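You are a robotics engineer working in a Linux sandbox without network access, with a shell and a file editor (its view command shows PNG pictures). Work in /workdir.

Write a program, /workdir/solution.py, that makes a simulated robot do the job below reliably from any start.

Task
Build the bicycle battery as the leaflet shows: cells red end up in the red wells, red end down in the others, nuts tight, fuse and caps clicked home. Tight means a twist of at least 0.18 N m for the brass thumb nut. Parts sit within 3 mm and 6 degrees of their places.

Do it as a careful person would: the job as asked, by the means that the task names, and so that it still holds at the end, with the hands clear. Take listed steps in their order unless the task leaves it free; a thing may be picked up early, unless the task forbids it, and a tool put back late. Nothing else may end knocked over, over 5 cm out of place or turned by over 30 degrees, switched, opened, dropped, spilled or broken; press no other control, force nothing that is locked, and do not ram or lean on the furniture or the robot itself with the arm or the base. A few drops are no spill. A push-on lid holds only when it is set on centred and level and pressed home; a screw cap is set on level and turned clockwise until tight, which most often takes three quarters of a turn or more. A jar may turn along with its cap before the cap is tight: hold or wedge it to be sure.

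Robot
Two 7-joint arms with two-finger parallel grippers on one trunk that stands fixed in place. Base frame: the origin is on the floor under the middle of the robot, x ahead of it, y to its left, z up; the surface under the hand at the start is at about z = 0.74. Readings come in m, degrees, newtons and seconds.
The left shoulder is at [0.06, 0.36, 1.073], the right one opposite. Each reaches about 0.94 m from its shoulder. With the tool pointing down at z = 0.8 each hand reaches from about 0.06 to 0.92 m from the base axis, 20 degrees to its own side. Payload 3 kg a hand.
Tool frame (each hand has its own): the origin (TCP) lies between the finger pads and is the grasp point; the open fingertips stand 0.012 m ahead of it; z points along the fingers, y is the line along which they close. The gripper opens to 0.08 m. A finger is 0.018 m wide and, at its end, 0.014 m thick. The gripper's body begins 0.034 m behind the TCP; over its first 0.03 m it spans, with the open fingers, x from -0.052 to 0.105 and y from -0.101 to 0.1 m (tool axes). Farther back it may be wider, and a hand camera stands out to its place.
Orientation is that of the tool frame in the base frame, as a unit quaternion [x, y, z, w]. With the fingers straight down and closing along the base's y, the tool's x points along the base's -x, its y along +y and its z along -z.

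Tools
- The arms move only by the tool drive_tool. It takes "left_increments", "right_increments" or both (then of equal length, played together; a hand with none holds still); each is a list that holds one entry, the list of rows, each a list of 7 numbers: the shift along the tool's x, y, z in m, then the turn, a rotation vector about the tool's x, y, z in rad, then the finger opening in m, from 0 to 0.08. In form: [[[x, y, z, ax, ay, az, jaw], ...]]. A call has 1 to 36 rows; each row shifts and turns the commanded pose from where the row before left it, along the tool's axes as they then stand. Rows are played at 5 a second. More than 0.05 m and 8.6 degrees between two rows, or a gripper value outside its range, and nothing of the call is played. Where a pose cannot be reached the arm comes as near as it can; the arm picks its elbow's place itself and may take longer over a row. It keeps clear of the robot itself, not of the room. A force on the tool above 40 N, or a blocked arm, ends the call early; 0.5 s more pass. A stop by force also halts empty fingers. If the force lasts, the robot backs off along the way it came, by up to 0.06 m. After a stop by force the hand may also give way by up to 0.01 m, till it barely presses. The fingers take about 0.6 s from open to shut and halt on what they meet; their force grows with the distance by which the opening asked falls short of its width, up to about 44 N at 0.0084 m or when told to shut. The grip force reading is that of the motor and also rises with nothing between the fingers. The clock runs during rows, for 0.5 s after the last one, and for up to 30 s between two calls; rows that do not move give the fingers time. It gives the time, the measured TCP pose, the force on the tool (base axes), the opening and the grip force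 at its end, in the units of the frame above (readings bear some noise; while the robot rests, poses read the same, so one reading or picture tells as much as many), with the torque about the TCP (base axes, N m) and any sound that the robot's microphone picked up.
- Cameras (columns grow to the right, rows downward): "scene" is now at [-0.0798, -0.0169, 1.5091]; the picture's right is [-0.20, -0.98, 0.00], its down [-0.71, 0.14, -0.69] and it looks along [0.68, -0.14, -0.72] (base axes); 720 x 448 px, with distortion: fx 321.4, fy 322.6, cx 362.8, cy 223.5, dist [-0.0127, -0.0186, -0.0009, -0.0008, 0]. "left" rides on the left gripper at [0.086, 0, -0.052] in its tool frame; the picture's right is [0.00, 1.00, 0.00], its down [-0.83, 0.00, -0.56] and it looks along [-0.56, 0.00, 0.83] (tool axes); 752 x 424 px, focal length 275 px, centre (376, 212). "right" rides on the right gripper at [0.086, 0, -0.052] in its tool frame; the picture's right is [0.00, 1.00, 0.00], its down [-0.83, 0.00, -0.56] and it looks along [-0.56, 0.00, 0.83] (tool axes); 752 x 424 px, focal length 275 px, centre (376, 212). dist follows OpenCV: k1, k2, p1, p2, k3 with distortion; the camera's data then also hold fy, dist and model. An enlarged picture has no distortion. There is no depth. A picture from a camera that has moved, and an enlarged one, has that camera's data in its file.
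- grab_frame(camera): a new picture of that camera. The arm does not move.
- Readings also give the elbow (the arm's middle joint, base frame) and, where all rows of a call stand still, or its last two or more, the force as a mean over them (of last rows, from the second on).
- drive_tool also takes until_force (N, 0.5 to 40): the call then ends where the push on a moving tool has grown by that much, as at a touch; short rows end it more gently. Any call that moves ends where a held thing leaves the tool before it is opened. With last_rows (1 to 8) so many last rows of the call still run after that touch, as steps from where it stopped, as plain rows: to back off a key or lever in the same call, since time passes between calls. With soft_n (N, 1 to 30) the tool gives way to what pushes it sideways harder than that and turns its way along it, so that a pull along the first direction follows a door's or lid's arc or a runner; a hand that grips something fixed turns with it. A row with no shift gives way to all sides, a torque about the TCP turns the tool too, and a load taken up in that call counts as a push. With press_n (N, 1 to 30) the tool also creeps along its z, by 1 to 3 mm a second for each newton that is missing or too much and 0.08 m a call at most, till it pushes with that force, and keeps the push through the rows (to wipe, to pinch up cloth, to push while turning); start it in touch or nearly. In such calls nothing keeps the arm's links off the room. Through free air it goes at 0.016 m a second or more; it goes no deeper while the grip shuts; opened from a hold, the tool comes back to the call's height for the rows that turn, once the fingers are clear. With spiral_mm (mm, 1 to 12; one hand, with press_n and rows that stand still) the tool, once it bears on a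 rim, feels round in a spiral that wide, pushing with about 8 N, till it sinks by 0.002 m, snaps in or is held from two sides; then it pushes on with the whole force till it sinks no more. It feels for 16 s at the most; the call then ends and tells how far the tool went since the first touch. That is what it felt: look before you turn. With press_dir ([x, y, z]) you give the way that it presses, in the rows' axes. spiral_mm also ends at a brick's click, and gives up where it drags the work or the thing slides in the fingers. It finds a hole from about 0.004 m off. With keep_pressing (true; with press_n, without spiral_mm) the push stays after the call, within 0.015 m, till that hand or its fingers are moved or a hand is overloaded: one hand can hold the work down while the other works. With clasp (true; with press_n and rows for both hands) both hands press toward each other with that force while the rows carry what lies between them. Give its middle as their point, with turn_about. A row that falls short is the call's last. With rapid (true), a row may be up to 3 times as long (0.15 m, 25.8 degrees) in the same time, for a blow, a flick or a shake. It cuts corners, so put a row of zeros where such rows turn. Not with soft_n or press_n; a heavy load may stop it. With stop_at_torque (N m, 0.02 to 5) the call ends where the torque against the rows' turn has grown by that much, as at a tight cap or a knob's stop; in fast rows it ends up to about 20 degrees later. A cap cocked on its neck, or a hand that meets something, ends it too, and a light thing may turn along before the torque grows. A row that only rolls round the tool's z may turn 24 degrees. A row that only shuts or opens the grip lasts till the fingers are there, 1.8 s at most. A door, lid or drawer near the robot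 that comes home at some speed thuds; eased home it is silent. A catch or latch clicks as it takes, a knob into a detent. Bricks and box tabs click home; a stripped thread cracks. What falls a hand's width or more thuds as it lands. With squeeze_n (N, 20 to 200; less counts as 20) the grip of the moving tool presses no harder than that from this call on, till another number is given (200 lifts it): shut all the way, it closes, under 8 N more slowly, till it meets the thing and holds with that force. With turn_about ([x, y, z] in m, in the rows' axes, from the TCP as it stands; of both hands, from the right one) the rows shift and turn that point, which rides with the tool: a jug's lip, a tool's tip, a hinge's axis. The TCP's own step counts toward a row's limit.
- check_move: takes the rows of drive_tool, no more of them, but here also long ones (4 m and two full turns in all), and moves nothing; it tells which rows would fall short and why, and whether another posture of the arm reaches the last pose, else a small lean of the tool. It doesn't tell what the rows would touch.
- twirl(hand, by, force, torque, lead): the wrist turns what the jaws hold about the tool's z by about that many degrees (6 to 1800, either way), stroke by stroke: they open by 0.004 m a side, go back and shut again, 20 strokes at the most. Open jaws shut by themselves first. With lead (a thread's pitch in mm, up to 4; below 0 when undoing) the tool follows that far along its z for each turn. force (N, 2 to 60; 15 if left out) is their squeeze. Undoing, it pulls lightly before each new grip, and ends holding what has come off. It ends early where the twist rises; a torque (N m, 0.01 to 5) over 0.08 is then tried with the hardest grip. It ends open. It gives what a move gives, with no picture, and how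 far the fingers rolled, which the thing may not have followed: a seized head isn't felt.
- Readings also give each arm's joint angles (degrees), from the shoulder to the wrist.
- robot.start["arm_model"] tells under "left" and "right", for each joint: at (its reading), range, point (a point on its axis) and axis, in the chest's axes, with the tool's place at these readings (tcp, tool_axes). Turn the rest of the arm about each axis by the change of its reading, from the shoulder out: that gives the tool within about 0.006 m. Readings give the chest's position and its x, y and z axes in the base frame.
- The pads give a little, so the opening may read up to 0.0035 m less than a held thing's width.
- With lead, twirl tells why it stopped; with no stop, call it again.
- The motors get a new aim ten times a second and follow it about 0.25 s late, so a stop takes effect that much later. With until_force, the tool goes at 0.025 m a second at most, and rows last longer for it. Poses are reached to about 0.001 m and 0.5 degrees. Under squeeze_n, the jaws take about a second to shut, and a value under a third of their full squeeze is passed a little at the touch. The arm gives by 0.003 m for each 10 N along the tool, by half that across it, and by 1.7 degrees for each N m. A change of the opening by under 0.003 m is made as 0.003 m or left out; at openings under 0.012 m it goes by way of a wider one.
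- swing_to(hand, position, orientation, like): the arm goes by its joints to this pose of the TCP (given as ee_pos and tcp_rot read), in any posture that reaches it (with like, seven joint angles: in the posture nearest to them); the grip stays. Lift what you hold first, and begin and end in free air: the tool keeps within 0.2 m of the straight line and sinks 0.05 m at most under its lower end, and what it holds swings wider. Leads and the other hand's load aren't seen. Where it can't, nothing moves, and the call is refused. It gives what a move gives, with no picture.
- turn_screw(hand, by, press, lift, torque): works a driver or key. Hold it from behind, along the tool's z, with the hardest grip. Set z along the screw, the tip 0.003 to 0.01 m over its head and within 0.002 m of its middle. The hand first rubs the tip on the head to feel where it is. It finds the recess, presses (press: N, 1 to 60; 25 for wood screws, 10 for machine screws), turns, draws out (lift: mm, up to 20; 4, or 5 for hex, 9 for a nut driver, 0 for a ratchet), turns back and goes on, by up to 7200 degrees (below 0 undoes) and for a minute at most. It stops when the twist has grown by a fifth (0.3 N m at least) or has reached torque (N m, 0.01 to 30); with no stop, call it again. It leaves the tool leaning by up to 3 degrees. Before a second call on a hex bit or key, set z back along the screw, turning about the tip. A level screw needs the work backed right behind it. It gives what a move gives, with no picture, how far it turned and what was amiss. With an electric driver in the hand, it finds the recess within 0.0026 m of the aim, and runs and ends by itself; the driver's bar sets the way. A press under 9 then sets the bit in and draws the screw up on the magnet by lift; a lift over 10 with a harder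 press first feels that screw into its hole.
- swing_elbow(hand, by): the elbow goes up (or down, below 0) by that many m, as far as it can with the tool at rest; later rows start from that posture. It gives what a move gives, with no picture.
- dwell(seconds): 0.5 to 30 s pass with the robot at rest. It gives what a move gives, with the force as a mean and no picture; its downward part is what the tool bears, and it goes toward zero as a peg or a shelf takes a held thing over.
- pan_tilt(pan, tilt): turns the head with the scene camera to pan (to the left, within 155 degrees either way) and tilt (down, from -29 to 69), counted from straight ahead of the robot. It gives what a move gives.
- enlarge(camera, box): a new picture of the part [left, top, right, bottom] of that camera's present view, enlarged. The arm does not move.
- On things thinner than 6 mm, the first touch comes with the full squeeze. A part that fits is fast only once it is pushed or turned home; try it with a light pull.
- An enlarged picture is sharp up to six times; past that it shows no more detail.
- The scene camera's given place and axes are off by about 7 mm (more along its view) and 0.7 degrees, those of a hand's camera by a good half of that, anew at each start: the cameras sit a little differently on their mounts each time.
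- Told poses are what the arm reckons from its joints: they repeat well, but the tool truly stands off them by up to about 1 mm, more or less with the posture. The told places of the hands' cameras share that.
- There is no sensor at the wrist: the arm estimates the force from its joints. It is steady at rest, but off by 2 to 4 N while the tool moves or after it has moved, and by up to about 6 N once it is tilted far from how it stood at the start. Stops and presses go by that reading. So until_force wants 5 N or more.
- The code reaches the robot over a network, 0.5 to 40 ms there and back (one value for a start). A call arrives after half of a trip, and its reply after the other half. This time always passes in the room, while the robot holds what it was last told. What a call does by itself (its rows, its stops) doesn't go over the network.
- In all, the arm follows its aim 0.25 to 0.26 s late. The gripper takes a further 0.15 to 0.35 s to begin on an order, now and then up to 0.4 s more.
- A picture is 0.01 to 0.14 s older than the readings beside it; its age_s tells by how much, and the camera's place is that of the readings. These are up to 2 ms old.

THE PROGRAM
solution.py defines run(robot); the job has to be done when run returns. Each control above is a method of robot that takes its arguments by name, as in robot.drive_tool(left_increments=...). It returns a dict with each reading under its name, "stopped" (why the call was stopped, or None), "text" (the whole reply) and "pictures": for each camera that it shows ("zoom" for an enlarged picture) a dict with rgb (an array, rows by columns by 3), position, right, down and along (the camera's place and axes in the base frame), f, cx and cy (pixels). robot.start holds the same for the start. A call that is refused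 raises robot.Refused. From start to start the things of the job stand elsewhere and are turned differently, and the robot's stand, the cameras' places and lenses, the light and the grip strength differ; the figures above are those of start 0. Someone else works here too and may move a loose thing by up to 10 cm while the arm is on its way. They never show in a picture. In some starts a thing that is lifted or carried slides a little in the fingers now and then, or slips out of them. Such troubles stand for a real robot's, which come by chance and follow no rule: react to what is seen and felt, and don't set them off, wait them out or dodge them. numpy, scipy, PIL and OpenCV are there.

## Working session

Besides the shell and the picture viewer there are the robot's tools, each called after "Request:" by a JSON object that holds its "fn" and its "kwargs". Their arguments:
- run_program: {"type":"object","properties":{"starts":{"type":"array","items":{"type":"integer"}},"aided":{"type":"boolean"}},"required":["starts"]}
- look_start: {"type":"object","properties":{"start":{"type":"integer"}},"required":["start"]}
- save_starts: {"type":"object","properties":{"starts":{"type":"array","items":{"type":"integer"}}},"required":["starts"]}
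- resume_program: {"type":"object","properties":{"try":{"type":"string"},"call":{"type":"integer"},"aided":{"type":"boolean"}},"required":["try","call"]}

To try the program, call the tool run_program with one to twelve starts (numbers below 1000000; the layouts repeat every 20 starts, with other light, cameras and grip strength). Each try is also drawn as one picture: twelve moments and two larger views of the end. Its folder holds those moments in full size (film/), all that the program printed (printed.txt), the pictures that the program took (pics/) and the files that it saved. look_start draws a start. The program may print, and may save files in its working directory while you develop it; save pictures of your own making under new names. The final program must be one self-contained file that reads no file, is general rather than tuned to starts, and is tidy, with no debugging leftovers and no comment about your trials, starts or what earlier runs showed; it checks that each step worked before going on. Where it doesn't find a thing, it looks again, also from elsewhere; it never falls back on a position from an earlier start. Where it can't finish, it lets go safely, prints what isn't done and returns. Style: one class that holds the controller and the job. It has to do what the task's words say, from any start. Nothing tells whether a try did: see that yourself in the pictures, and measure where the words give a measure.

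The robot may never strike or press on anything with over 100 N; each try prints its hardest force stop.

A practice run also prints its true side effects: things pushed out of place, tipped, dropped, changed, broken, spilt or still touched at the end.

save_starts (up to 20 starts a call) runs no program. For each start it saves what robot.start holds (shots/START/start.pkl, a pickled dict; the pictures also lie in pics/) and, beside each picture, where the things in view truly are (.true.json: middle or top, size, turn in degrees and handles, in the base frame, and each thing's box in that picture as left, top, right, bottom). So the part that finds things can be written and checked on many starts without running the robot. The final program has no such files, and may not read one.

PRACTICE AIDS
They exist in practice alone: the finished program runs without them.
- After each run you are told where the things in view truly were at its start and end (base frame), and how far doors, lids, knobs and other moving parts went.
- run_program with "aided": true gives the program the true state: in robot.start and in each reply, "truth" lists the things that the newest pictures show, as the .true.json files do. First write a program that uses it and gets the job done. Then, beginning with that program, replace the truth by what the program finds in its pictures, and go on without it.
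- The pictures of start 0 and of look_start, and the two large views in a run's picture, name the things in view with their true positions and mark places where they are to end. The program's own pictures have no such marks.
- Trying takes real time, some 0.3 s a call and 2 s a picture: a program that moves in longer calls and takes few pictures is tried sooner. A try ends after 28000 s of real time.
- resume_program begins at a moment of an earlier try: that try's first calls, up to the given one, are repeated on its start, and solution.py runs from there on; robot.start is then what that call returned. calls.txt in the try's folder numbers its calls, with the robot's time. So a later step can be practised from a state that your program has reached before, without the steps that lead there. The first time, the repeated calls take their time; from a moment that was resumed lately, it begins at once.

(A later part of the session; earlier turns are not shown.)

Request:
{"fn": "run_program", "kwargs": {"starts": [1000,1001,1002,1003,1005,1007,1009,1010,1012,1014,1015,1018], "aided": true}}

```text
start 1000: the program ran to its end; ended at 2036 s after 1125 calls; force stops 0; side effects: bp cell0 on the floor; picture: runs/064_start1000/film.png
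truly, at the start (base frame, m): battery base middle [0.638, -0.198, 0.801], turned -105.0 degrees; lithium cell middle [0.685, 0.04, 0.78], turned -105.0 degrees; lithium cell middle [0.721, 0.173, 0.78], turned -105.0 degrees; lithium cell middle [0.746, 0.071, 0.78], turned -105.0 degrees; lithium cell middle [0.709, 0.129, 0.78], turned -105.0 degrees; lithium cell middle [0.734, 0.027, 0.78], turned -105.0 degrees; lithium cell middle [0.769, 0.16, 0.78], turned -105.0 degrees; lithium cell middle [0.697, 0.084, 0.78], turned -105.0 degrees; lithium cell middle [0.722, -0.018, 0.78], turned -105.0 degrees; lithium cell middle [0.758, 0.116, 0.78], turned -105.0 degrees; lithium cell middle [0.673, -0.005, 0.78], turned -105.0 degrees; cell holder middle [0.472, -0.425, 0.759], turned -13.0 degrees; contact board middle [0.593, -0.453, 0.765], turned -104.0 degrees; battery cover middle [0.766, -0.216, 0.797], turned 70.0 degrees; spacer tube middle [0.599, 0.143, 0.758], turned -121.0 degrees; spacer tube middle [0.449, -0.154, 0.758], turned -1.0 degrees
truly, at the end (base frame, m): battery base middle [0.754, -0.125, 0.801], turned 4.0 degrees; lithium cell middle [0.751, 0.16, 0.78], turned -66.0 degrees; lithium cell middle [0.77, 0.118, 0.78], turned -66.0 degrees; lithium cell middle [0.796, 0.181, 0.78], turned -66.0 degrees; lithium cell middle [0.86, -0.23, 0.751], turned 113.0 degrees; lithium cell middle [0.873, 0.013, 0.78], turned -72.0 degrees; lithium cell middle [0.815, 0.139, 0.78], turned -66.0 degrees; battery cover middle [0.753, -0.125, 0.805], turned -176.0 degrees; brass thumb nut middle [0.68, -0.13, 0.861], turned -65.0 degrees; brass thumb nut middle [0.828, -0.119, 0.861], turned 79.0 degrees; socket cap middle [0.523, -0.015, 0.747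], turned 114.0 degrees; socket cap middle [0.541, -0.022, 0.747], turned 75.0 degrees
Not done: 1 x nut, 4 x blue cell, 3 x red cell, 2 x cap

start 1001: the program ran to its end; ended at 1936 s after 1150 calls; force stops 0; side effects: bp block was pushed out of place; picture: runs/064_start1001/film.png
truly, at the start (base frame, m): battery base middle [0.604, -0.139, 0.801], turned 137.0 degrees; lithium cell middle [0.5, 0.152, 0.78], turned -87.0 degrees; lithium cell middle [0.494, 0.29, 0.78], turned -87.0 degrees; lithium cell middle [0.548, 0.2, 0.78], turned -87.0 degrees; lithium cell middle [0.496, 0.244, 0.78], turned -87.0 degrees; lithium cell middle [0.55, 0.154, 0.78], turned -87.0 degrees; lithium cell middle [0.544, 0.292, 0.78], turned -87.0 degrees; lithium cell middle [0.498, 0.198, 0.78], turned -87.0 degrees; lithium cell middle [0.552, 0.109, 0.78], turned -87.0 degrees; lithium cell middle [0.546, 0.246, 0.78], turned -87.0 degrees; lithium cell middle [0.502, 0.106, 0.78], turned -87.0 degrees; cell holder middle [0.434, -0.351, 0.763], turned 87.0 degrees; contact board middle [0.52, -0.362, 0.765], turned -87.0 degrees; battery cover middle [0.762, -0.435, 0.797], turned 8.0 degrees; spacer tube middle [0.688, 0.078, 0.758], turned -155.0 degrees; spacer tube middle [0.371, -0.1, 0.758], turned 148.0 degrees
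truly, at the end (base frame, m): battery base middle [0.493, -0.04, 0.801], turned -43.0 degrees; lithium cell middle [0.494, 0.29, 0.78], turned -87.0 degrees; lithium cell middle [0.548, 0.2, 0.78], turned -87.0 degrees; lithium cell middle [0.496, 0.244, 0.78], turned -87.0 degrees; lithium cell middle [0.544, 0.292, 0.78], turned -87.0 degrees; lithium cell middle [0.498, 0.198, 0.78], turned -87.0 degrees; lithium cell middle [0.546, 0.246, 0.78], turned -87.0 degrees; lithium cell middle [0.727, -0.016, 0.75], turned 177.0 degrees; battery cover middle [0.493, -0.041, 0.805], turned 137.0 degrees; brass thumb nut middle [0.384, -0.017, 0.746], turned -98.0 degrees; brass thumb nut middle [0.547, -0.091, 0.861], turned -160.0 degrees; socket cap middle [0.696, 0.009, 0.747], turned 165.0 degrees; socket cap middle [0.356, -0.303, 0.747], turned 129.0 degrees
Not done: 2 x nut, 4 x blue cell, 3 x red cell, 2 x cap

start 1002: the program ran to its end; ended at 2004 s after 1205 calls; force stops 0; side effects: bp block was pushed out of place; picture: runs/064_start1002/film.png
truly, at the start (base frame, m): battery base middle [0.551, -0.151, 0.801], turned -72.0 degrees; lithium cell middle [0.509, 0.07, 0.78], turned -98.0 degrees; lithium cell middle [0.528, 0.207, 0.78], turned -98.0 degrees; lithium cell middle [0.565, 0.109, 0.78], turned -98.0 degrees; lithium cell middle [0.521, 0.161, 0.78], turned -98.0 degrees; lithium cell middle [0.558, 0.063, 0.78], turned -98.0 degrees; lithium cell middle [0.577, 0.2, 0.78], turned -98.0 degrees; lithium cell middle [0.515, 0.116, 0.78], turned -98.0 degrees; lithium cell middle [0.552, 0.018, 0.78], turned -98.0 degrees; lithium cell middle [0.571, 0.155, 0.78], turned -98.0 degrees; lithium cell middle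 [0.503, 0.025, 0.78], turned -98.0 degrees; cell holder middle [0.398, -0.489, 0.758], turned -55.0 degrees; contact board middle [0.531, -0.439, 0.765], turned -95.0 degrees; battery cover middle [0.647, -0.39, 0.797], turned -102.0 degrees; spacer tube middle [0.679, 0.217, 0.758], turned -134.0 degrees; spacer tube middle [0.429, -0.036, 0.758], turned 83.0 degrees
truly, at the end (base frame, m): battery base middle [0.629, -0.178, 0.801], turned -148.0 degrees; lithium cell middle [0.528, 0.207, 0.78], turned -98.0 degrees; lithium cell middle [0.565, 0.109, 0.78], turned -98.0 degrees; lithium cell middle [0.521, 0.161, 0.78], turned -98.0 degrees; lithium cell middle [0.721, -0.056, 0.751], turned -171.0 degrees; lithium cell middle [0.577, 0.2, 0.78], turned -98.0 degrees; lithium cell middle [0.571, 0.155, 0.78], turned -98.0 degrees; lithium cell middle [0.625, 0.038, 0.751], turned 131.0 degrees; battery cover middle [0.629, -0.179, 0.805], turned 32.0 degrees; brass thumb nut middle [0.468, -0.031, 0.746], turned -35.0 degrees; brass thumb nut middle [0.567, -0.218, 0.861], turned 87.0 degrees; socket cap middle [0.34, -0.236, 0.747], turned -168.0 degrees; socket cap middle [0.426, -0.116, 0.747], turned 176.0 degrees
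Not done: 2 x nut, 4 x blue cell, 3 x red cell, 2 x cap

start 1003: the program ran to its end; ended at 758 s after 406 calls; force stops 0; side effects: none; picture: runs/064_start1003/film.png
truly, at the start (base frame, m): battery base middle [0.684, 0.065, 0.801], turned -107.0 degrees; lithium cell middle [0.555, 0.273, 0.78], turned -107.0 degrees; lithium cell middle [0.595, 0.405, 0.78], turned -107.0 degrees; lithium cell middle [0.616, 0.302, 0.78], turned -107.0 degrees; lithium cell middle [0.582, 0.361, 0.78], turned -107.0 degrees; lithium cell middle [0.602, 0.258, 0.78], turned -107.0 degrees; lithium cell middle [0.643, 0.39, 0.78], turned -107.0 degrees; lithium cell middle [0.568, 0.317, 0.78], turned -107.0 degrees; lithium cell middle [0.589, 0.214, 0.78], turned -107.0 degrees; lithium cell middle [0.629, 0.346, 0.78], turned -107.0 degrees; lithium cell middle [0.541, 0.229, 0.78], turned -107.0 degrees; cell holder middle [0.494, 0.04, 0.761], turned -18.0 degrees; contact board middle [0.511, -0.2, 0.765], turned -90.0 degrees; battery cover middle [0.663, -0.176, 0.797], turned 101.0 degrees; spacer tube middle [0.414, 0.131, 0.758], turned 0.0 degrees; spacer tube middle [0.495, 0.489, 0.758], turned 111.0 degrees
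truly, at the end (base frame, m): battery base middle [0.684, 0.065, 0.801], turned -107.0 degrees; lithium cell middle [0.555, 0.273, 0.78], turned -107.0 degrees; lithium cell middle [0.595, 0.405, 0.78], turned -107.0 degrees; lithium cell middle [0.704, 0.085, 0.783], turned 154.0 degrees; lithium cell middle [0.582, 0.361, 0.78], turned -107.0 degrees; lithium cell middle [0.601, 0.258, 0.78], turned -107.0 degrees; lithium cell middle [0.735, 0.206, 0.75], turned -148.0 degrees; lithium cell middle [0.648, 0.275, 0.764], turned -83.0 degrees; lithium cell middle [0.589, 0.214, 0.78], turned -107.0 degrees; lithium cell middle [0.673, 0.069, 0.783], turned 145.0 degrees; lithium cell middle [0.68, 0.092, 0.783], turned -109.0 degrees; cell holder middle [0.494, 0.04, 0.761], turned -18.0 degrees; contact board middle [0.511, -0.2, 0.765], turned -90.0 degrees; battery cover middle [0.663, -0.176, 0.797], turned 101.0 degrees; spacer tube middle [0.399, 0.144, 0.747], turned -165.0 degrees; spacer tube middle [0.662, -0.006, 0.788], turned -11.0 degrees
Not done: 1 x spacer, 4 x blue cell, 3 x red cell, 1 x holder, 1 x board, 1 x fuse, 1 x cover, 2 x nut, 2 x cap

start 1005: the program ran to its end; ended at 1763 s after 900 calls; force stops 0; side effects: bp cell0 was dropped, not set down; bp cell2 was dropped, not set down; bp board was dropped, not set down; bp cell9 was dropped, not set down; picture: runs/064_start1005/film.png
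truly, at the start (base frame, m): 
truly, at the end (base frame, m): 
Not done: 1 x board, 4 x blue cell, 3 x red cell, 1 x fuse, 1 x cover, 2 x nut, 2 x cap

start 1007: the program ran to its end; ended at 2027 s after 1213 calls; force stops 0; side effects: bp block was pushed out of place; picture: runs/064_start1007/film.png
truly, at the start (base frame, m): battery base middle [0.536, -0.008, 0.801], turned -173.0 degrees; lithium cell middle [0.462, 0.162, 0.78], turned -90.0 degrees; lithium cell middle [0.461, 0.3, 0.78], turned -90.0 degrees; lithium cell middle [0.512, 0.208, 0.78], turned -90.0 degrees; lithium cell middle [0.462, 0.254, 0.78], turned -90.0 degrees; lithium cell middle [0.512, 0.162, 0.78], turned -90.0 degrees; lithium cell middle [0.511, 0.3, 0.78], turned -90.0 degrees; lithium cell middle [0.462, 0.208, 0.78], turned -90.0 degrees; lithium cell middle [0.512, 0.116, 0.78], turned -90.0 degrees; lithium cell middle [0.512, 0.254, 0.78], turned -90.0 degrees; lithium cell middle [0.462, 0.116, 0.78], turned -90.0 degrees; cell holder middle [0.346, -0.287, 0.763], turned 63.0 degrees; contact board middle [0.44, -0.416, 0.754], turned 66.0 degrees; battery cover middle [0.565, -0.208, 0.797], turned -89.0 degrees; spacer tube middle [0.349, 0.183, 0.758], turned -27.0 degrees; spacer tube middle [0.633, 0.276, 0.758], turned 62.0 degrees
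truly, at the end (base frame, m): battery base middle [0.282, 0.132, 0.8], turned 142.0 degrees; lithium cell middle [0.461, 0.3, 0.78], turned -90.0 degrees; lithium cell middle [0.512, 0.208, 0.78], turned -90.0 degrees; lithium cell middle [0.462, 0.254, 0.78], turned -90.0 degrees; lithium cell middle [0.511, 0.3, 0.78], turned -90.0 degrees; lithium cell middle [0.462, 0.208, 0.78], turned -90.0 degrees; lithium cell middle [0.46, 0.08, 0.75], turned -83.0 degrees; lithium cell middle [0.512, 0.254, 0.78], turned -90.0 degrees; battery cover middle [0.283, 0.132, 0.804], turned 142.0 degrees; brass thumb nut middle [0.222, 0.178, 0.859], turned -118.0 degrees; brass thumb nut middle [0.339, 0.087, 0.862], turned -44.0 degrees; socket cap middle [0.286, -0.164, 0.747], turned 8.0 degrees; socket cap middle [0.412, 0.088, 0.747], turned 160.0 degrees
Not done: 1 x nut, 4 x blue cell, 3 x red cell, 2 x cap

start 1009: the program ran to its end; ended at 1588 s after 804 calls; force stops 0; side effects: none; picture: runs/064_start1009/film.png
truly, at the start (base frame, m): battery base middle [0.634, -0.063, 0.801], turned 87.0 degrees; lithium cell middle [0.522, 0.281, 0.78], turned -100.0 degrees; lithium cell middle [0.546, 0.417, 0.78], turned -100.0 degrees; lithium cell middle [0.579, 0.318, 0.78], turned -100.0 degrees; lithium cell middle [0.538, 0.372, 0.78], turned -100.0 degrees; lithium cell middle [0.571, 0.273, 0.78], turned -100.0 degrees; lithium cell middle [0.595, 0.409, 0.78], turned -100.0 degrees; lithium cell middle [0.53, 0.327, 0.78], turned -100.0 degrees; lithium cell middle [0.563, 0.227, 0.78], turned -100.0 degrees; lithium cell middle [0.587, 0.363, 0.78], turned -100.0 degrees; lithium cell middle [0.514, 0.236, 0.78], turned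 -100.0 degrees; cell holder middle [0.42, 0.023, 0.758], turned 89.0 degrees; contact board middle [0.549, -0.319, 0.758], turned 84.0 degrees; battery cover middle [0.738, -0.253, 0.797], turned -8.0 degrees; spacer tube middle [0.54, 0.028, 0.758], turned -81.0 degrees; spacer tube middle [0.538, 0.113, 0.758], turned -135.0 degrees
truly, at the end (base frame, m): battery base middle [0.635, -0.063, 0.801], turned 87.0 degrees; lithium cell middle [0.522, 0.282, 0.78], turned -100.0 degrees; lithium cell middle [0.546, 0.417, 0.78], turned -100.0 degrees; lithium cell middle [0.579, 0.318, 0.78], turned -100.0 degrees; lithium cell middle [0.538, 0.372, 0.78], turned -100.0 degrees; lithium cell middle [0.571, 0.273, 0.78], turned -100.0 degrees; lithium cell middle [0.488, -0.114, 0.75], turned -97.0 degrees; lithium cell middle [0.624, -0.037, 0.783], turned 138.0 degrees; lithium cell middle [0.646, -0.088, 0.783], turned -119.0 degrees; lithium cell middle [0.622, -0.087, 0.783], turned 166.0 degrees; lithium cell middle [0.514, 0.236, 0.78], turned -100.0 degrees; cell holder middle [0.42, 0.023, 0.758], turned 89.0 degrees; contact board middle [0.549, -0.319, 0.758], turned 84.0 degrees; battery cover middle [0.738, -0.253, 0.797], turned -8.0 degrees; spacer tube middle [0.639, 0.011, 0.788], turned 35.0 degrees; spacer tube middle [0.475, -0.13, 0.747], turned -97.0 degrees
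Not done: 1 x spacer, 4 x blue cell, 3 x red cell, 1 x holder, 1 x board, 1 x fuse, 1 x cover, 2 x nut, 2 x cap

start 1010: the program ran to its end; ended at 1747 s after 1067 calls; force stops 0; side effects: bp block was pushed out of place; bp cell4 was dropped, not set down; bp board was dropped, not set down; bp cover was dropped, not set down; bp cell0 was dropped, not set down; picture: runs/064_start1010/film.png
truly, at the start (base frame, m): battery base middle [0.56, -0.004, 0.801], turned 100.0 degrees; lithium cell middle [0.504, 0.228, 0.78], turned -95.0 degrees; lithium cell middle [0.517, 0.365, 0.78], turned -95.0 degrees; lithium cell middle [0.558, 0.269, 0.78], turned -95.0 degrees; lithium cell middle [0.513, 0.319, 0.78], turned -95.0 degrees; lithium cell middle [0.554, 0.223, 0.78], turned -95.0 degrees; lithium cell middle [0.567, 0.36, 0.78], turned -95.0 degrees; lithium cell middle [0.508, 0.273, 0.78], turned -95.0 degrees; lithium cell middle [0.55, 0.177, 0.78], turned -95.0 degrees; lithium cell middle [0.563, 0.314, 0.78], turned -95.0 degrees; lithium cell middle [0.5, 0.182, 0.78], turned -95.0 degrees; cell holder middle [0.465, -0.367, 0.762], turned -112.0 degrees; contact board middle [0.666, -0.001, 0.748], turned -96.0 degrees; battery cover middle [0.759, -0.254, 0.797], turned -105.0 degrees; spacer tube middle [0.436, 0.379, 0.758], turned 128.0 degrees; spacer tube middle [0.368, 0.304, 0.758], turned -18.0 degrees
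truly, at the end (base frame, m): battery base middle [0.547, -0.136, 0.801], turned -118.0 degrees; lithium cell middle [0.517, 0.365, 0.78], turned -95.0 degrees; lithium cell middle [0.558, 0.269, 0.78], turned -95.0 degrees; lithium cell middle [0.513, 0.319, 0.78], turned -95.0 degrees; lithium cell middle [0.52, 0.14, 0.763], turned 18.0 degrees; lithium cell middle [0.567, 0.36, 0.78], turned -95.0 degrees; lithium cell middle [0.563, 0.315, 0.78], turned -95.0 degrees; lithium cell middle [0.501, 0.183, 0.78], turned -89.0 degrees; battery cover middle [0.547, -0.136, 0.805], turned 62.0 degrees; brass thumb nut middle [0.441, 0.243, 0.746], turned 121.0 degrees; brass thumb nut middle [0.582, -0.07, 0.861], turned -168.0 degrees; socket cap middle [0.444, 0.064, 0.747], turned 78.0 degrees; socket cap middle [0.349, -0.101, 0.747], turned 140.0 degrees
Not done: 2 x nut, 4 x blue cell, 3 x red cell, 2 x cap

start 1012: the program ran to its end; ended at 1145 s after 691 calls; force stops 0; side effects: none; picture: runs/064_start1012/film.png
truly, at the start (base frame, m): battery base middle [0.586, -0.131, 0.801], turned 49.0 degrees; lithium cell middle [0.611, 0.129, 0.78], turned -112.0 degrees; lithium cell middle [0.662, 0.257, 0.78], turned -112.0 degrees; lithium cell middle [0.674, 0.153, 0.78], turned -112.0 degrees; lithium cell middle [0.645, 0.215, 0.78], turned -112.0 degrees; lithium cell middle [0.657, 0.111, 0.78], turned -112.0 degrees; lithium cell middle [0.708, 0.239, 0.78], turned -112.0 degrees; lithium cell middle [0.628, 0.172, 0.78], turned -112.0 degrees; lithium cell middle [0.64, 0.068, 0.78], turned -112.0 degrees; lithium cell middle [0.691, 0.196, 0.78], turned -112.0 degrees; lithium cell middle [0.594, 0.086, 0.78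], turned -112.0 degrees; cell holder middle [0.402, -0.378, 0.746], turned 96.0 degrees; contact board middle [0.561, -0.35, 0.765], turned -90.0 degrees; battery cover middle [0.653, -0.425, 0.797], turned -86.0 degrees; spacer tube middle [0.476, -0.06, 0.758], turned 99.0 degrees; spacer tube middle [0.433, 0.144, 0.758], turned -49.0 degrees
truly, at the end (base frame, m): battery base middle [0.585, -0.131, 0.801], turned 50.0 degrees; lithium cell middle [0.559, -0.142, 0.783], turned -122.0 degrees; lithium cell middle [0.662, 0.257, 0.78], turned -112.0 degrees; lithium cell middle [0.674, 0.153, 0.78], turned -112.0 degrees; lithium cell middle [0.645, 0.215, 0.78], turned -112.0 degrees; lithium cell middle [0.508, -0.031, 0.751], turned -129.0 degrees; lithium cell middle [0.708, 0.239, 0.78], turned -112.0 degrees; lithium cell middle [0.741, 0.173, 0.75], turned -72.0 degrees; lithium cell middle [0.594, 0.086, 0.78], turned -111.0 degrees; cell holder middle [0.585, -0.13, 0.812], turned -130.0 degrees; contact board middle [0.585, -0.131, 0.826], turned 50.0 degrees; battery cover middle [0.653, -0.425, 0.797], turned -86.0 degrees; spacer tube middle [0.537, -0.187, 0.788], turned 73.0 degrees; blade fuse middle [0.508, -0.292, 0.751], turned -151.0 degrees; brass thumb nut middle [0.427, 0.075, 0.746], turned -84.0 degrees; brass thumb nut middle [0.385, -0.13, 0.746], turned -140.0 degrees
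Not done: 1 x fuse, 4 x blue cell, 3 x red cell, 1 x cover, 2 x nut, 2 x cap

start 1014: the program ran to its end; ended at 2561 s after 1528 calls; force stops 0; side effects: bp nut1 on the floor; picture: runs/064_start1014/film.png
truly, at the start (base frame, m): battery base middle [0.436, -0.086, 0.801], turned 178.0 degrees; lithium cell middle [0.544, 0.107, 0.78], turned -120.0 degrees; lithium cell middle [0.612, 0.227, 0.78], turned -120.0 degrees; lithium cell middle [0.61, 0.122, 0.78], turned -120.0 degrees; lithium cell middle [0.589, 0.187, 0.78], turned -120.0 degrees; lithium cell middle [0.587, 0.082, 0.78], turned -120.0 degrees; lithium cell middle [0.656, 0.202, 0.78], turned -120.0 degrees; lithium cell middle [0.567, 0.147, 0.78], turned -120.0 degrees; lithium cell middle [0.564, 0.042, 0.78], turned -120.0 degrees; lithium cell middle [0.633, 0.162, 0.78], turned -120.0 degrees; lithium cell middle [0.521, 0.067, 0.78], turned -120.0 degrees; cell holder middle [0.343, -0.358, 0.759], turned -99.0 degrees; contact board middle [0.511, -0.35, 0.765], turned -90.0 degrees; battery cover middle [0.647, -0.419, 0.797], turned -60.0 degrees; spacer tube middle [0.663, -0.038, 0.758], turned -64.0 degrees; spacer tube middle [0.346, 0.033, 0.758], turned -126.0 degrees
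truly, at the end (base frame, m): battery base middle [0.495, -0.009, 0.801], turned 95.0 degrees; lithium cell middle [0.567, 0.111, 0.78], turned -115.0 degrees; lithium cell middle [0.607, 0.194, 0.78], turned -115.0 degrees; lithium cell middle [0.612, 0.089, 0.78], turned -115.0 degrees; lithium cell middle [0.671, 0.214, 0.78], turned -115.0 degrees; lithium cell middle [0.593, 0.048, 0.78], turned -115.0 degrees; lithium cell middle [0.651, 0.172, 0.78], turned -115.0 degrees; lithium cell middle [0.547, 0.069, 0.78], turned -115.0 degrees; battery cover middle [0.495, -0.008, 0.805], turned -85.0 degrees; brass thumb nut middle [0.502, -0.082, 0.861], turned -43.0 degrees; socket cap middle [0.531, 0.037, 0.747], turned 135.0 degrees; socket cap middle [0.33, -0.357, 0.747], turned 144.0 degrees
Not done: 1 x nut, 4 x blue cell, 3 x red cell, 2 x cap

start 1015: the program ran to its end; ended at 1577 s after 1024 calls; force stops 0; side effects: none; picture: runs/064_start1015/film.png
truly, at the start (base frame, m): 
truly, at the end (base frame, m): battery base middle [0.726, 0.093, 0.801], turned 85.0 degrees; lithium cell middle [0.709, 0.39, 0.78], turned -93.0 degrees; lithium cell middle [0.755, 0.296, 0.78], turned -92.0 degrees; lithium cell middle [0.707, 0.344, 0.78], turned -93.0 degrees; lithium cell middle [0.801, 0.167, 0.75], turned 89.0 degrees; lithium cell middle [0.759, 0.388, 0.78], turned -93.0 degrees; lithium cell middle [0.751, 0.204, 0.78], turned -92.0 degrees; lithium cell middle [0.757, 0.342, 0.78], turned -93.0 degrees; battery cover middle [0.726, 0.093, 0.805], turned 85.0 degrees; brass thumb nut middle [0.72, 0.019, 0.861], turned -177.0 degrees; brass thumb nut middle [0.732, 0.167, 0.861], turned -76.0 degrees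; socket cap middle [0.724, 0.072, 0.862], turned -91.0 degrees; socket cap middle [0.728, 0.114, 0.862], turned -141.0 degrees; leaflet middle [0.931, 0.096, 0.873], turned -91.0 degrees; cell rack middle [0.729, 0.297, 0.75], turned -93.0 degrees; fuse block middle [0.488, -0.029, 0.747], turned -102.0 degrees
PART DONE

start 1018: the program ran to its end; ended at 3241 s after 1910 calls; force stops 0; side effects: none; picture: runs/064_start1018/film.png
truly, at the start (base frame, m): battery base middle [0.698, -0.156, 0.801], turned -160.0 degrees; lithium cell middle [0.714, 0.066, 0.78], turned -82.0 degrees; lithium cell middle [0.695, 0.203, 0.78], turned -82.0 degrees; lithium cell middle [0.757, 0.119, 0.78], turned -82.0 degrees; lithium cell middle [0.701, 0.157, 0.78], turned -82.0 degrees; lithium cell middle [0.764, 0.073, 0.78], turned -82.0 degrees; lithium cell middle [0.744, 0.21, 0.78], turned -82.0 degrees; lithium cell middle [0.708, 0.112, 0.78], turned -82.0 degrees; lithium cell middle [0.77, 0.028, 0.78], turned -82.0 degrees; lithium cell middle [0.751, 0.164, 0.78], turned -82.0 degrees; lithium cell middle [0.721, 0.021, 0.78], turned -82.0 degrees; cell holder middle [0.475, -0.361, 0.759], turned 81.0 degrees; contact board middle [0.59, -0.366, 0.765], turned -82.0 degrees; battery cover middle [0.751, -0.353, 0.797], turned 107.0 degrees; spacer tube middle [0.54, 0.253, 0.758], turned -162.0 degrees; spacer tube middle [0.581, 0.033, 0.758], turned -29.0 degrees
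truly, at the end (base frame, m): battery base middle [0.82, -0.148, 0.801], turned 28.0 degrees; lithium cell middle [0.695, 0.203, 0.78], turned -82.0 degrees; lithium cell middle [0.757, 0.119, 0.78], turned -82.0 degrees; lithium cell middle [0.701, 0.157, 0.78], turned -82.0 degrees; lithium cell middle [0.744, 0.21, 0.78], turned -82.0 degrees; lithium cell middle [0.708, 0.112, 0.78], turned -82.0 degrees; lithium cell middle [0.77, 0.028, 0.78], turned -82.0 degrees; lithium cell middle [0.751, 0.164, 0.78], turned -82.0 degrees; battery cover middle [0.82, -0.148, 0.805], turned 28.0 degrees; brass thumb nut middle [0.885, -0.113, 0.861], turned 132.0 degrees; brass thumb nut middle [0.754, -0.183, 0.861], turned -158.0 degrees; socket cap middle [0.634, -0.171, 0.747], turned 131.0 degrees; socket cap middle [0.801, -0.158, 0.862], turned 89.0 degrees
Not done: 1 x cap, 4 x blue cell, 3 x red cell
```

```bash
cd /workdir; ls; ls runs | tail -20; wc -l src/*.py; cat mk
```

```text
__pycache__
dev
log.txt
mk
pics
runs
shots
solution.py
src
start0
v
060_start177
060_start178
060_start179
060_start180
060_start181
061_start176
062_start164
063_start160
064_start1000
064_start1001
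064_start1002
064_start1003
064_start1005
064_start1007
064_start1009
064_start1010
064_start1012
064_start1014
064_start1015
064_start1018
  169 src/a_geometry.py
  129 src/b_view.py
  271 src/c_parts.py
  258 src/c_survey.py
   84 src/d_arm.py
  923 src/e_job.py
 1834 total
#!/bin/bash
cd /workdir; cat src/*.py "$@" > solution.py; python3 -m py_compile solution.py
```

```bash
cd /workdir; for s in 1000 1001 1002 1007 1010 1014 1018; do echo "== $s"; grep -E "^[a-z ]+: |NUDGE|ROOM|DROPPED|twist" runs/064_start$s/log.txt | cut -c1-200 | tail -14; done
```

```text
== 1000
      >> twist 0.09 [ 0.03 -0.07  0.09] yaw -117.2
      >> twist 0.02 [0.06 0.15 0.02] yaw -117.2
      >> twist 0.01 [-0.13  0.04  0.01] yaw -117.9
      >> twist -0.01 [ 0.07 -0.09 -0.01] yaw -117.7
      >> twist -0.01 [ 0.08  0.05 -0.01] yaw -117.6
      >> twist -0.09 [ 0.07 -0.09 -0.09] yaw -117.5
      >> twist -0.09 [ 0.02  0.   -0.09] yaw -117.1
      >> twist -0.03 [ 0.01 -0.01 -0.03] yaw -116.7
      >> twist 0.07 [ 0.04 -0.03  0.07] yaw -116.3
nut: the battery is not where it was seen
nut: it is not where it was seen
nut: it is not where it was seen
[1993s c1118] NUDGE nut [ 381.34 -162.07  751.92]
nut: it had to be pushed into the open
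== 1001
      >> twist 0.08 [-0.01  0.04  0.08] yaw 136.8
nut: the battery is not where it was seen
      >> twist -0.02 [-0.01  0.06 -0.02] yaw 128.2
nut: the battery is not where it was seen
      >> twist 0.13 [-0.14 -0.19  0.13] yaw -140.9
nut: it is not on its stud
      >> twist 0.19 [-0.08  0.15  0.19] yaw 134.5
nut: the battery is not where it was seen
      >> twist 0.33 [-0.12 -0.27  0.33] yaw -140.9
nut: the battery is not where it was seen
      >> twist 0.14 [-0.08 -0.09  0.14] yaw -52.7
nut: the battery is not where it was seen
      >> twist 0.07 [ 0.14 -0.08  0.07] yaw -142.0
nut: the battery is not where it was seen
== 1002
      >> twist 0.16 [0.06 0.06 0.16] yaw -85.7
      >> twist 0.14 [ 0.01 -0.06  0.14] yaw -85.9
nut: the battery is not where it was seen
      >> twist 0.14 [ 0.08 -0.17  0.14] yaw -97.4
nut: the battery is not where it was seen
      >> twist -0.01 [-0.11 -0.11 -0.01] yaw -14.4
nut: the battery is not where it was seen
      >> twist -0.10 [ 0.07  0.01 -0.1 ] yaw 58.8
      >> twist -0.04 [ 0.03  0.18 -0.04] yaw 59.6
nut: the battery is not where it was seen
      >> twist 0.05 [ 0.03 -0.08  0.05] yaw -12.4
nut: the battery is not where it was seen
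      >> twist 0.20 [0.11 0.   0.2 ] yaw 75.8
nut: the battery is not where it was seen
== 1007
      >> twist 0.26 [0.03 0.06 0.26] yaw 133.5
nut: it is not on its seat
[1937s c1148] NUDGE nut [514.63 300.43 755.11]
[1937s c1148] ROOM nut [514.63 300.43 755.11]
nut: no hand can take it
[1967s c1170] NUDGE nut [514.48 300.33 755.65]
[1967s c1170] ROOM nut [514.48 300.33 755.65]
nut: no hand can take it
[1991s c1190] NUDGE nut [513.9  299.82 756.07]
[1991s c1190] ROOM nut [513.9  299.82 756.07]
nut: no hand can take it
[2022s c1212] NUDGE nut [514.89 300.16 752.39]
[2022s c1212] ROOM nut [514.89 300.16 752.39]
nut: no hand can take it
== 1010
nut: it is not on its seat
      >> twist 0.24 [-0.04 -0.09  0.24] yaw 143.2
nut: the battery is not where it was seen
      >> twist 0.20 [0.02 0.26 0.2 ] yaw 98.8
nut: the battery is not where it was seen
      >> twist -0.08 [-0.03 -0.05 -0.08] yaw 26.8
      >> twist 0.09 [ 0.16 -0.18  0.09] yaw 26.4
nut: the battery is not where it was seen
      >> twist 0.05 [-0.06  0.02  0.05] yaw 104.7
nut: the battery is not where it was seen
      >> twist 0.25 [-0.06 -0.02  0.25] yaw 49.5
nut: the battery is not where it was seen
      >> twist 0.07 [ 0.09 -0.14  0.07] yaw -24.8
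nut: the battery is not where it was seen
== 1014
nut: it is not where it was seen
nut: it is not where it was seen
[2087s c1224] NUDGE nut [782.35 108.46 819.33]
[2087s c1224] ROOM nut [782.35 108.46 819.33]
nut: no hand can take it
nut: it is not where it was seen
nut: it is not found
nut: it is not where it was seen
[2513s c1492] NUDGE nut [ 535.72 -264.66  754.16]
[2513s c1492] ROOM nut [ 535.72 -264.66  754.16]
nut: no hand can take it
[2546s c1527] NUDGE nut [833.09 112.14 752.12]
[2546s c1527] ROOM nut [833.09 112.14 752.12]
nut: no hand can take it
== 1018
[2410s c1434] NUDGE cap [ 673.7  -113.51  746.86]
cap: it had to be pushed into the open
[2535s c1510] NUDGE cap [ 641.07 -144.8   746.96]
cap: it had to be pushed into the open
[2665s c1588] NUDGE cap [ 605.76 -161.39  747.22]
cap: it had to be pushed into the open
[2805s c1672] NUDGE cap [ 566.12 -172.16  747.48]
cap: it had to be pushed into the open
[2921s c1746] NUDGE cap [ 595.27 -199.72  747.38]
cap: it had to be pushed into the open
[3065s c1827] NUDGE cap [ 636.37 -189.78  746.3 ]
cap: it had to be pushed into the open
[3201s c1904] NUDGE cap [ 597.64 -191.11  747.19]
cap: it had to be pushed into the open
```

```bash
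cd /workdir; sed -n 1,330p src/e_job.py
```

```text
# --------------------------------------------------------------------------------------- the job

CLEAR = 885.0  # over this height there is nothing on the table but the leaflet
LOOKOUTS = [[("left", at(570, 180, 1254) @ downward(0, 28)), ("right", at(570, -240, 1254) @ downward(0, 28))],
            [("right", at(630, -170, 1120) @ downward(15, 20)), ("left", at(630, 150, 1120) @ downward(-15, 20))],
            [("left", at(400, 100, 1150) @ downward(-20, 34)), ("right", at(400, -100, 1150) @ downward(20, 34))],
            [("right", at(500, -480, 1200) @ downward(-20, 28)), ("left", at(500, 440, 1200) @ downward(20, 28))]]
TILES = [None] + [(left, top, left + 282, top + 159) for left in (106, 364) for top in (20, 142, 265)]
TIGHT = 0.21  # N m, with a margin
TRIES = 20  # for one step
FEW = 40  # a fit to fewer edge points than this says little
MARGINS = {20: 0, 10: 1, 5: 3, 2: 8}  # room around the hand, and the cost of having no more

Load = namedtuple("Load", "hand kind pose width")
Way = namedtuple("Way", "cost frame tool lift")


class Trouble(Exception):
    """A step went wrong; the table is looked over before it is tried again."""


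class Job:
    """Controls the robot and builds the battery."""

    def __init__(self, robot):
        self.robot, self.reading, self.heard = robot, dict(robot.start), ""
        chest = pose(1000 * np.array(self.reading["chest position"]))
        self.arm = {hand: Arm(self.reading["arm_model"][hand], chest) for hand in HANDS}
        self.jaw = {hand: self.opening(hand) for hand in HANDS}
        self.lens = {hand: robot.grab_frame(camera=hand)["pictures"][hand] for hand in HANDS}
        self.mount = {hand: inv(self.tcp(hand)) @ camera_pose(self.lens[hand]) for hand in HANDS}
        self.calibrated, self.mapped, self.astray, self.out = False, False, False, set(HANDS)
        self.todo, self.built, self.things = list(STEPS), [], []
        self.base = self.load = None
        self.wood = self.free = self.inland = np.zeros(MAP_SIZE, bool)
        self.doubts, self.balked, self.sweeps = [], [], []

    def run(self):
        tries, sure = 0, False
        while self.todo and tries < TRIES:
            left, tries = len(self.todo), tries + 1
            try:
                if not sure or not (self.load or self.mapped and self.loose()):
                    self.survey()
                sure = True
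                self.advance()
            except (Trouble, self.robot.Refused) as trouble:
                print(f"{self.todo[0][0]}: {trouble}")
                sure = False
            if len(self.todo) < left:
                tries, self.balked = 0, []
        self.finish()

    def advance(self):
        """Brings the next part to its seat, or to a place from which that can be done."""
        if not self.calibrated:
            self.calibrate()
        elif self.load:
            self.put()
        elif self.astray or not self.loose():
            self.search()
        else:
            self.take()

    def finish(self):
        """Puts down what is still held, takes the hands away and tells how far the job got."""
        with suppress(Trouble, self.robot.Refused):
            if self.load:
                self.set_down(self.rests())
        with suppress(Trouble, self.robot.Refused):
            if self.load:
                tool = self.tcp(self.load.hand)
                self.move(self.load.hand, raised(tool, TABLE - tool[2, 3]), step=5, until_force=6)
                self.let_go()
        for hand in list(self.out):
            with suppress(Trouble, self.robot.Refused):
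                self.park(hand)
        missing = [f"{count} x {kind}" for kind, count in Counter(kind for kind, _ in self.todo).items()]
        print("Not done: " + ", ".join(missing) if missing else "The battery is built.")

    # ------------------------------------------------------------------------------- readings

    def note(self, reply):
        self.reading.update(reply)
        self.heard += "".join(line for line in reply["text"].splitlines() if line.startswith("heard"))

    def tcp(self, hand):
        frame = pose(1000 * np.array(self.reading[hand + "_ee_pos"], float))
        frame[:3, :3] = Rotation.from_quat(self.reading[hand + "_tcp_rot"]).as_matrix()
        return frame

    def opening(self, hand):
        return float(np.clip(1000 * self.reading[hand + "_gripper_width"], 0, 80))

    def clicked(self):
        return "snap" in self.heard or "click" in self.heard

    def picture(self, hand, window=None):
        if window is None:
            picture = self.robot.grab_frame(camera=hand)["pictures"][hand]
        else:
            picture = self.robot.enlarge(camera=hand, box=[int(v) for v in window])["pictures"]["zoom"]
        return View(picture, hand, self.tcp(hand), self.opening(hand), self.mount[hand])

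    def close_up(self, hand, *bodies, rim=8.0):
        """An enlarged picture that shows the bodies and a rim around them."""
        lens = self.lens[hand]
        full, centre = np.array(lens["rgb"].shape[1::-1]), (lens["cx"], lens["cy"])
        local = carry(inv(self.tcp(hand) @ self.mount[hand]), np.vstack([corners(*body) for body in bodies]))
        scale = lens["f"] / np.maximum(local[:, 2:], 20)
        low = np.clip((scale * (local[:, :2] - rim)).min(0) + centre, 0, full)
        high = np.clip((scale * (local[:, :2] + rim)).max(0) + centre, 0, full)
        zoom = np.clip(((high - low) / full).max(), 0.22, 1)
        size = np.round(full * zoom)
        corner = np.round(np.clip((low + high - size) / 2, 0, full - size))
        return self.picture(hand, None if zoom > 0.93 else [*corner, *(corner + size)])

    # --------------------------------------------------------------------------------- moving

    def play(self, hand, poses, **options):
        """Drives the tool through poses a row apart. Tells whether it got to the last."""
        moves = [twist(inv(a) @ b) for a, b in zip([self.tcp(hand), *poses], poses)]
        rows = [[*map(float, move[:3] / 1000), *map(math.radians, move[3:]), self.jaw[hand] / 1000] for move in moves]
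        for first in range(0, len(rows), 36):
            self.note(self.robot.drive_tool(**{hand + "_increments": [rows[first:first + 36]]}, **options))
            error = twist(inv(poses[first:first + 36][-1]) @ self.tcp(hand))
            if self.reading["stopped"] or norm(error[:3]) > 10 or norm(error[3:]) > 4:
                return False
        return True

    def move(self, hand, *goals, step=45.0, **options):
        poses = [self.tcp(hand)]
        for goal in goals:
            poses += self.arm[hand].path(poses[-1], goal, step)
        return self.play(hand, poses[1:] + poses[-1:], **options)

    def set_jaw(self, hand, opening, **options):
        self.jaw[hand] = float(min(opening, 80))
        self.play(hand, [self.tcp(hand)] * 2, **options)

    def lower(self, hand, goal, force=10):
        """Goes over a pose and feels its way down to it."""
        over = raised(goal, max(self.tcp(hand)[2, 3] - goal[2, 3], 0))
        if np.abs(twist(inv(over) @ self.tcp(hand))).max() > 3:
            self.move(hand, over, step=15)
        self.move(hand, over, goal, step=5, until_force=force)
        if self.tcp(hand)[2, 3] > goal[2, 3] + 2.5:
            self.balked.append((hand, goal))
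            raise Trouble("something is in the way")

    def settle(self, hand, goal):
        """Brings the tool to a pose close by as exactly as the arm can."""
        for _ in range(4):
            error = twist(inv(goal) @ self.tcp(hand))
            if norm((self.tcp(hand) - goal)[:2, 3]) < 0.3 and norm(error[:3]) < 1 and norm(error[3:]) < 0.35:
                break
            self.move(hand, raised(goal, 1.5), goal)

    def unwind(self, hand):
        """Swings an arm that has wound itself up into an easy posture, if there is a way to."""
        arm, tool = self.arm[hand], self.tcp(hand)
        if np.abs(arm.solve([tool])[0][0] - self.reading[hand + "_joint angles"]).max() > 35:
            tool = raised(self.aloft(hand, raised(tool, -50)), 50)
            self.move(hand, tool)
            with suppress(self.robot.Refused):
                self.note(self.robot.swing_to(
                    hand=hand, position=(tool[:3, 3] / 1000).tolist(), like=arm.solve([tool])[0][0].tolist(),
                    orientation=Rotation.from_matrix(tool[:3, :3]).as_quat().tolist()))

    def bulk(self, hand):
        """Points on a hand and its load, in the tool frame."""
        if not self.holds(hand):
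            return hand_points(self.jaw[hand])
        return np.r_[hand_points(self.load.width), Thing(self.load.kind, self.load.pose).shell]

    def aloft(self, hand, frame):
        """A tool's pose, raised till the hand and its load are over the things on the table."""
        return raised(frame, max(0, CLEAR - carry(frame, self.bulk(hand))[:, 2].min()))

    def rise(self, hand):
        """Lifts a hand over the things on the table. Where the wrist can't keep its slant, it is turned upright."""
        start, goal = self.tcp(hand), self.aloft(hand, self.tcp(hand))
        if goal[2, 3] > start[2, 3] + 8:
            self.move(hand, raised(start, 3), raised(start, 8), goal, step=20)
            self.check_load()
            if self.tcp(hand)[2, 3] < goal[2, 3] - 20:
                goal = self.aloft(hand, at(*goal[:3, 3]) @ downward(yaw_of(goal)))
                if not self.move(hand, goal, step=10, until_force=15):
                    raise Trouble("the hand can't rise")

    def travel(self, hand, goal, jaw=None, parking=False):
        """Goes over everything to a pose aloft of the goal, with the other hand out of the way."""
        for other in set() if parking else self.out - {hand}:
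            self.park(other)
        self.out.add(hand)
        self.rise(hand)
        self.jaw[hand] = self.jaw[hand] if jaw is None else float(min(jaw, 80))
        self.unwind(hand)
        arm, goal = self.arm[hand], self.aloft(hand, goal)
        stops = [self.tcp(hand), goal]
        if arm.solve(arm.path(*stops, 45))[1].min() < 3:
            stops[1:1] = [arm.drawn_in(stop) for stop in stops]
        path = [frame for leg in zip(stops, stops[1:]) for frame in arm.path(*leg, 15)]
        lift = self.terrain().lift(path, self.bulk(hand), 20).max()
        stops = [raised(stop, lift + 5) for stop in stops] + [goal] if lift > 0 else stops[1:]
        arrived = self.move(hand, *stops)
        self.check_load()
        if not arrived:
            self.balked.append((hand, goal))
            raise Trouble(f"the {hand} arm didn't get there")

    def park(self, hand):
        self.travel(hand, at(330, HANDS[hand] * 560, 1280) @ downward(HANDS[hand] * 30), parking=True)
        self.out.discard(hand)

    # ------------------------------------------------------------------------ what stands where

    def holds(self, hand):
        return self.load is not None and self.load.hand == hand

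    def held_body(self):
        return self.load and (self.tcp(self.load.hand) @ self.load.pose, SHAPE[self.load.kind])

    def loose(self):
        """The parts on the table that suit the next step."""
        return [thing for thing in self.things if thing.kind == self.todo[0][0]]

    def seats(self):
        return [step for step in self.todo if step[0] == self.todo[0][0]]

    def battery(self):
        return SHAPE["base"] + [prism for kind, seat in self.built for prism in placed(SHAPE[kind], seat)]

    def bodies(self, but=None):
        bodies = [thing.body for thing in self.things if thing is not but]
        return bodies if self.base is None else bodies + [(self.base, self.battery())]

    def terrain(self, but=None):
        """The heights of all but one thing. If that lies askew, the wood is no higher than it lies."""
        askew = but is not None and but.spread is ASKEW
        lowest = np.clip(but.shell[:, 2].min(), TRAY_TOP, WOOD_TOP) if askew else WOOD_TOP
        return Terrain(self.bodies(but), self.wood, lowest)

    def survey(self):
        """Looks over the table, from more places while a big thing or the next part is missing."""
        if self.load:
            with suppress(Trouble):
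                self.set_down(self.rests())
        self.sweeps, self.mapped = [], self.load is None
        for lookouts in LOOKOUTS:
            for hand, tool in lookouts:
                if not self.holds(hand):
                    with suppress(Trouble):
                        self.travel(hand, tool, jaw=80)
                    self.sweeps.append([self.picture(hand, tile) for tile in TILES])
            missing = self.identify()
            if not any(missing[kind] for kind in ("leaflet", "base", "cover", "holder", "board", self.todo[0][0])):
                return
        if self.base is None:
            raise Trouble("the base is not found")

    def search(self):
        """Looks for a part that went astray: on the seats, then askew or on other things."""
        if self.search_seats():
            return
        self.astray = False
        if len(self.loose()) < len(self.seats()):
            self.search_strays()
        if not self.loose():
            self.doubts = []
            raise Trouble("it is not found")
        self.take()

    def search_strays(self):
        """Goes through the survey's pictures again, less the known small things. All views must agree on a find."""
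        tops, terrain = [TopView(views) for views in self.sweeps], self.terrain()
        known = self.things + [Thing(kind, self.base @ seat, shape=[rod(10.5, 64, 70)] if "cell" in kind else None)
                               for kind, seat in self.built]
        for top in tops:
            top.remove([thing.body for thing in known if thing.kind not in ("holder", "board", "cover")])
        strays = find_strays(tops, self.todo[0][0], np.maximum(terrain.height, self.wood * (TABLE + 11)))
        strays = sorted(filter(terrain.bears, strays), key=lambda thing: -thing.quality * self.trust(thing))[:24]
        for thing in strays:
            found = thing.locate([view for views in self.sweeps for view in views[1:]], self.bodies())
            thing.pose, thing.quality = found.pose, found.support
        self.things += choose(filter(terrain.bears, strays), {self.todo[0][0]: 1}, self.trust)

    def identify(self):
        """Finds the things in the survey's pictures. Tells how many of each kind are missing.

        A thing that doesn't show this time is taken to be where it was, unless there is doubt about it.
        """
        tops, known = [TopView(views) for views in self.sweeps], self.things
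        wanted = Counter(["leaflet", "base"] + [kind for kind, _ in self.todo[self.load is not None:]])
        self.things = find_things(tops, [LEAFLET], wanted, self.trust)
        for base in find_things(tops, [battery_look(self.built, self.base)], wanted, self.trust, self.battery()):
            self.base = base.pose
        for looks in LOOKS:
            self.things += find_things(tops, looks, wanted, self.trust)
        self.things += choose([thing for thing in known if self.trust(thing) == 1], wanted, self.trust, self.things)
        free = np.max([top.shows(TABLE, "table") & top.table for top in tops], 0)
        wood = np.max([top.shows(WOOD_TOP - 6, "brass orange") & top.table for top in tops], 0)
        self.free = cv2.morphologyEx(free, cv2.MORPH_CLOSE, np.ones((3, 3))) > 0
        self.wood = cv2.morphologyEx(wood * ~self.free, cv2.MORPH_OPEN, np.ones((3, 3))) > 0
        self.inland = CELL * cv2.distanceTransform(np.max([top.table for top in tops], 0), cv2.DIST_L2, 5)
        return wanted

    def trust(self, thing):
        """Less for a thing where one like it could not be taken; none for one that is built in."""
        if any(thing.is_like(Thing(kind, self.base @ seat)) for kind, seat in self.built):
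            return 0.0
        return 0.8 ** sum(map(thing.is_like, self.doubts))

    def calibrate(self):
        """Finds how each hand's camera sits on its mount, from pictures of the base."""
        for hand in sorted(HANDS, key=lambda hand: hand not in self.out):
            arm, views = self.arm[hand], []
            bearing, away = arm.bearing(self.base), norm(self.base[:2, 3] - arm.shoulder[:2])
            for turn, height, back in ((0, 230, 150), (-85, 270, 0), (-85, 160, 0), (85, 160, 0), (85, 270, 0)):
                place = at(*arm.shoulder[:2], TABLE + height, bearing) @ at(min(away - 20, 720) - back)
                tool = place @ downward(turn)
                self.travel(hand, raised(tool, self.terrain().lift([tool], self.bulk(hand), 20)[0]), jaw=80)
                views.append(self.close_up(hand, (self.base, self.battery()), rim=15))
            found = fit_mount(views, Thing("base", self.base, (6, 6, 5, 0.3, 0.3, 3), self.battery()))
            if found.support < 0.5:
                raise Trouble("the base is not where it was seen")
            self.base, self.mount[hand] = found.pose, views[0].mount
        for view in sum(self.sweeps, []):
            view.mount = self.mount[view.hand]
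        self.identify()
```

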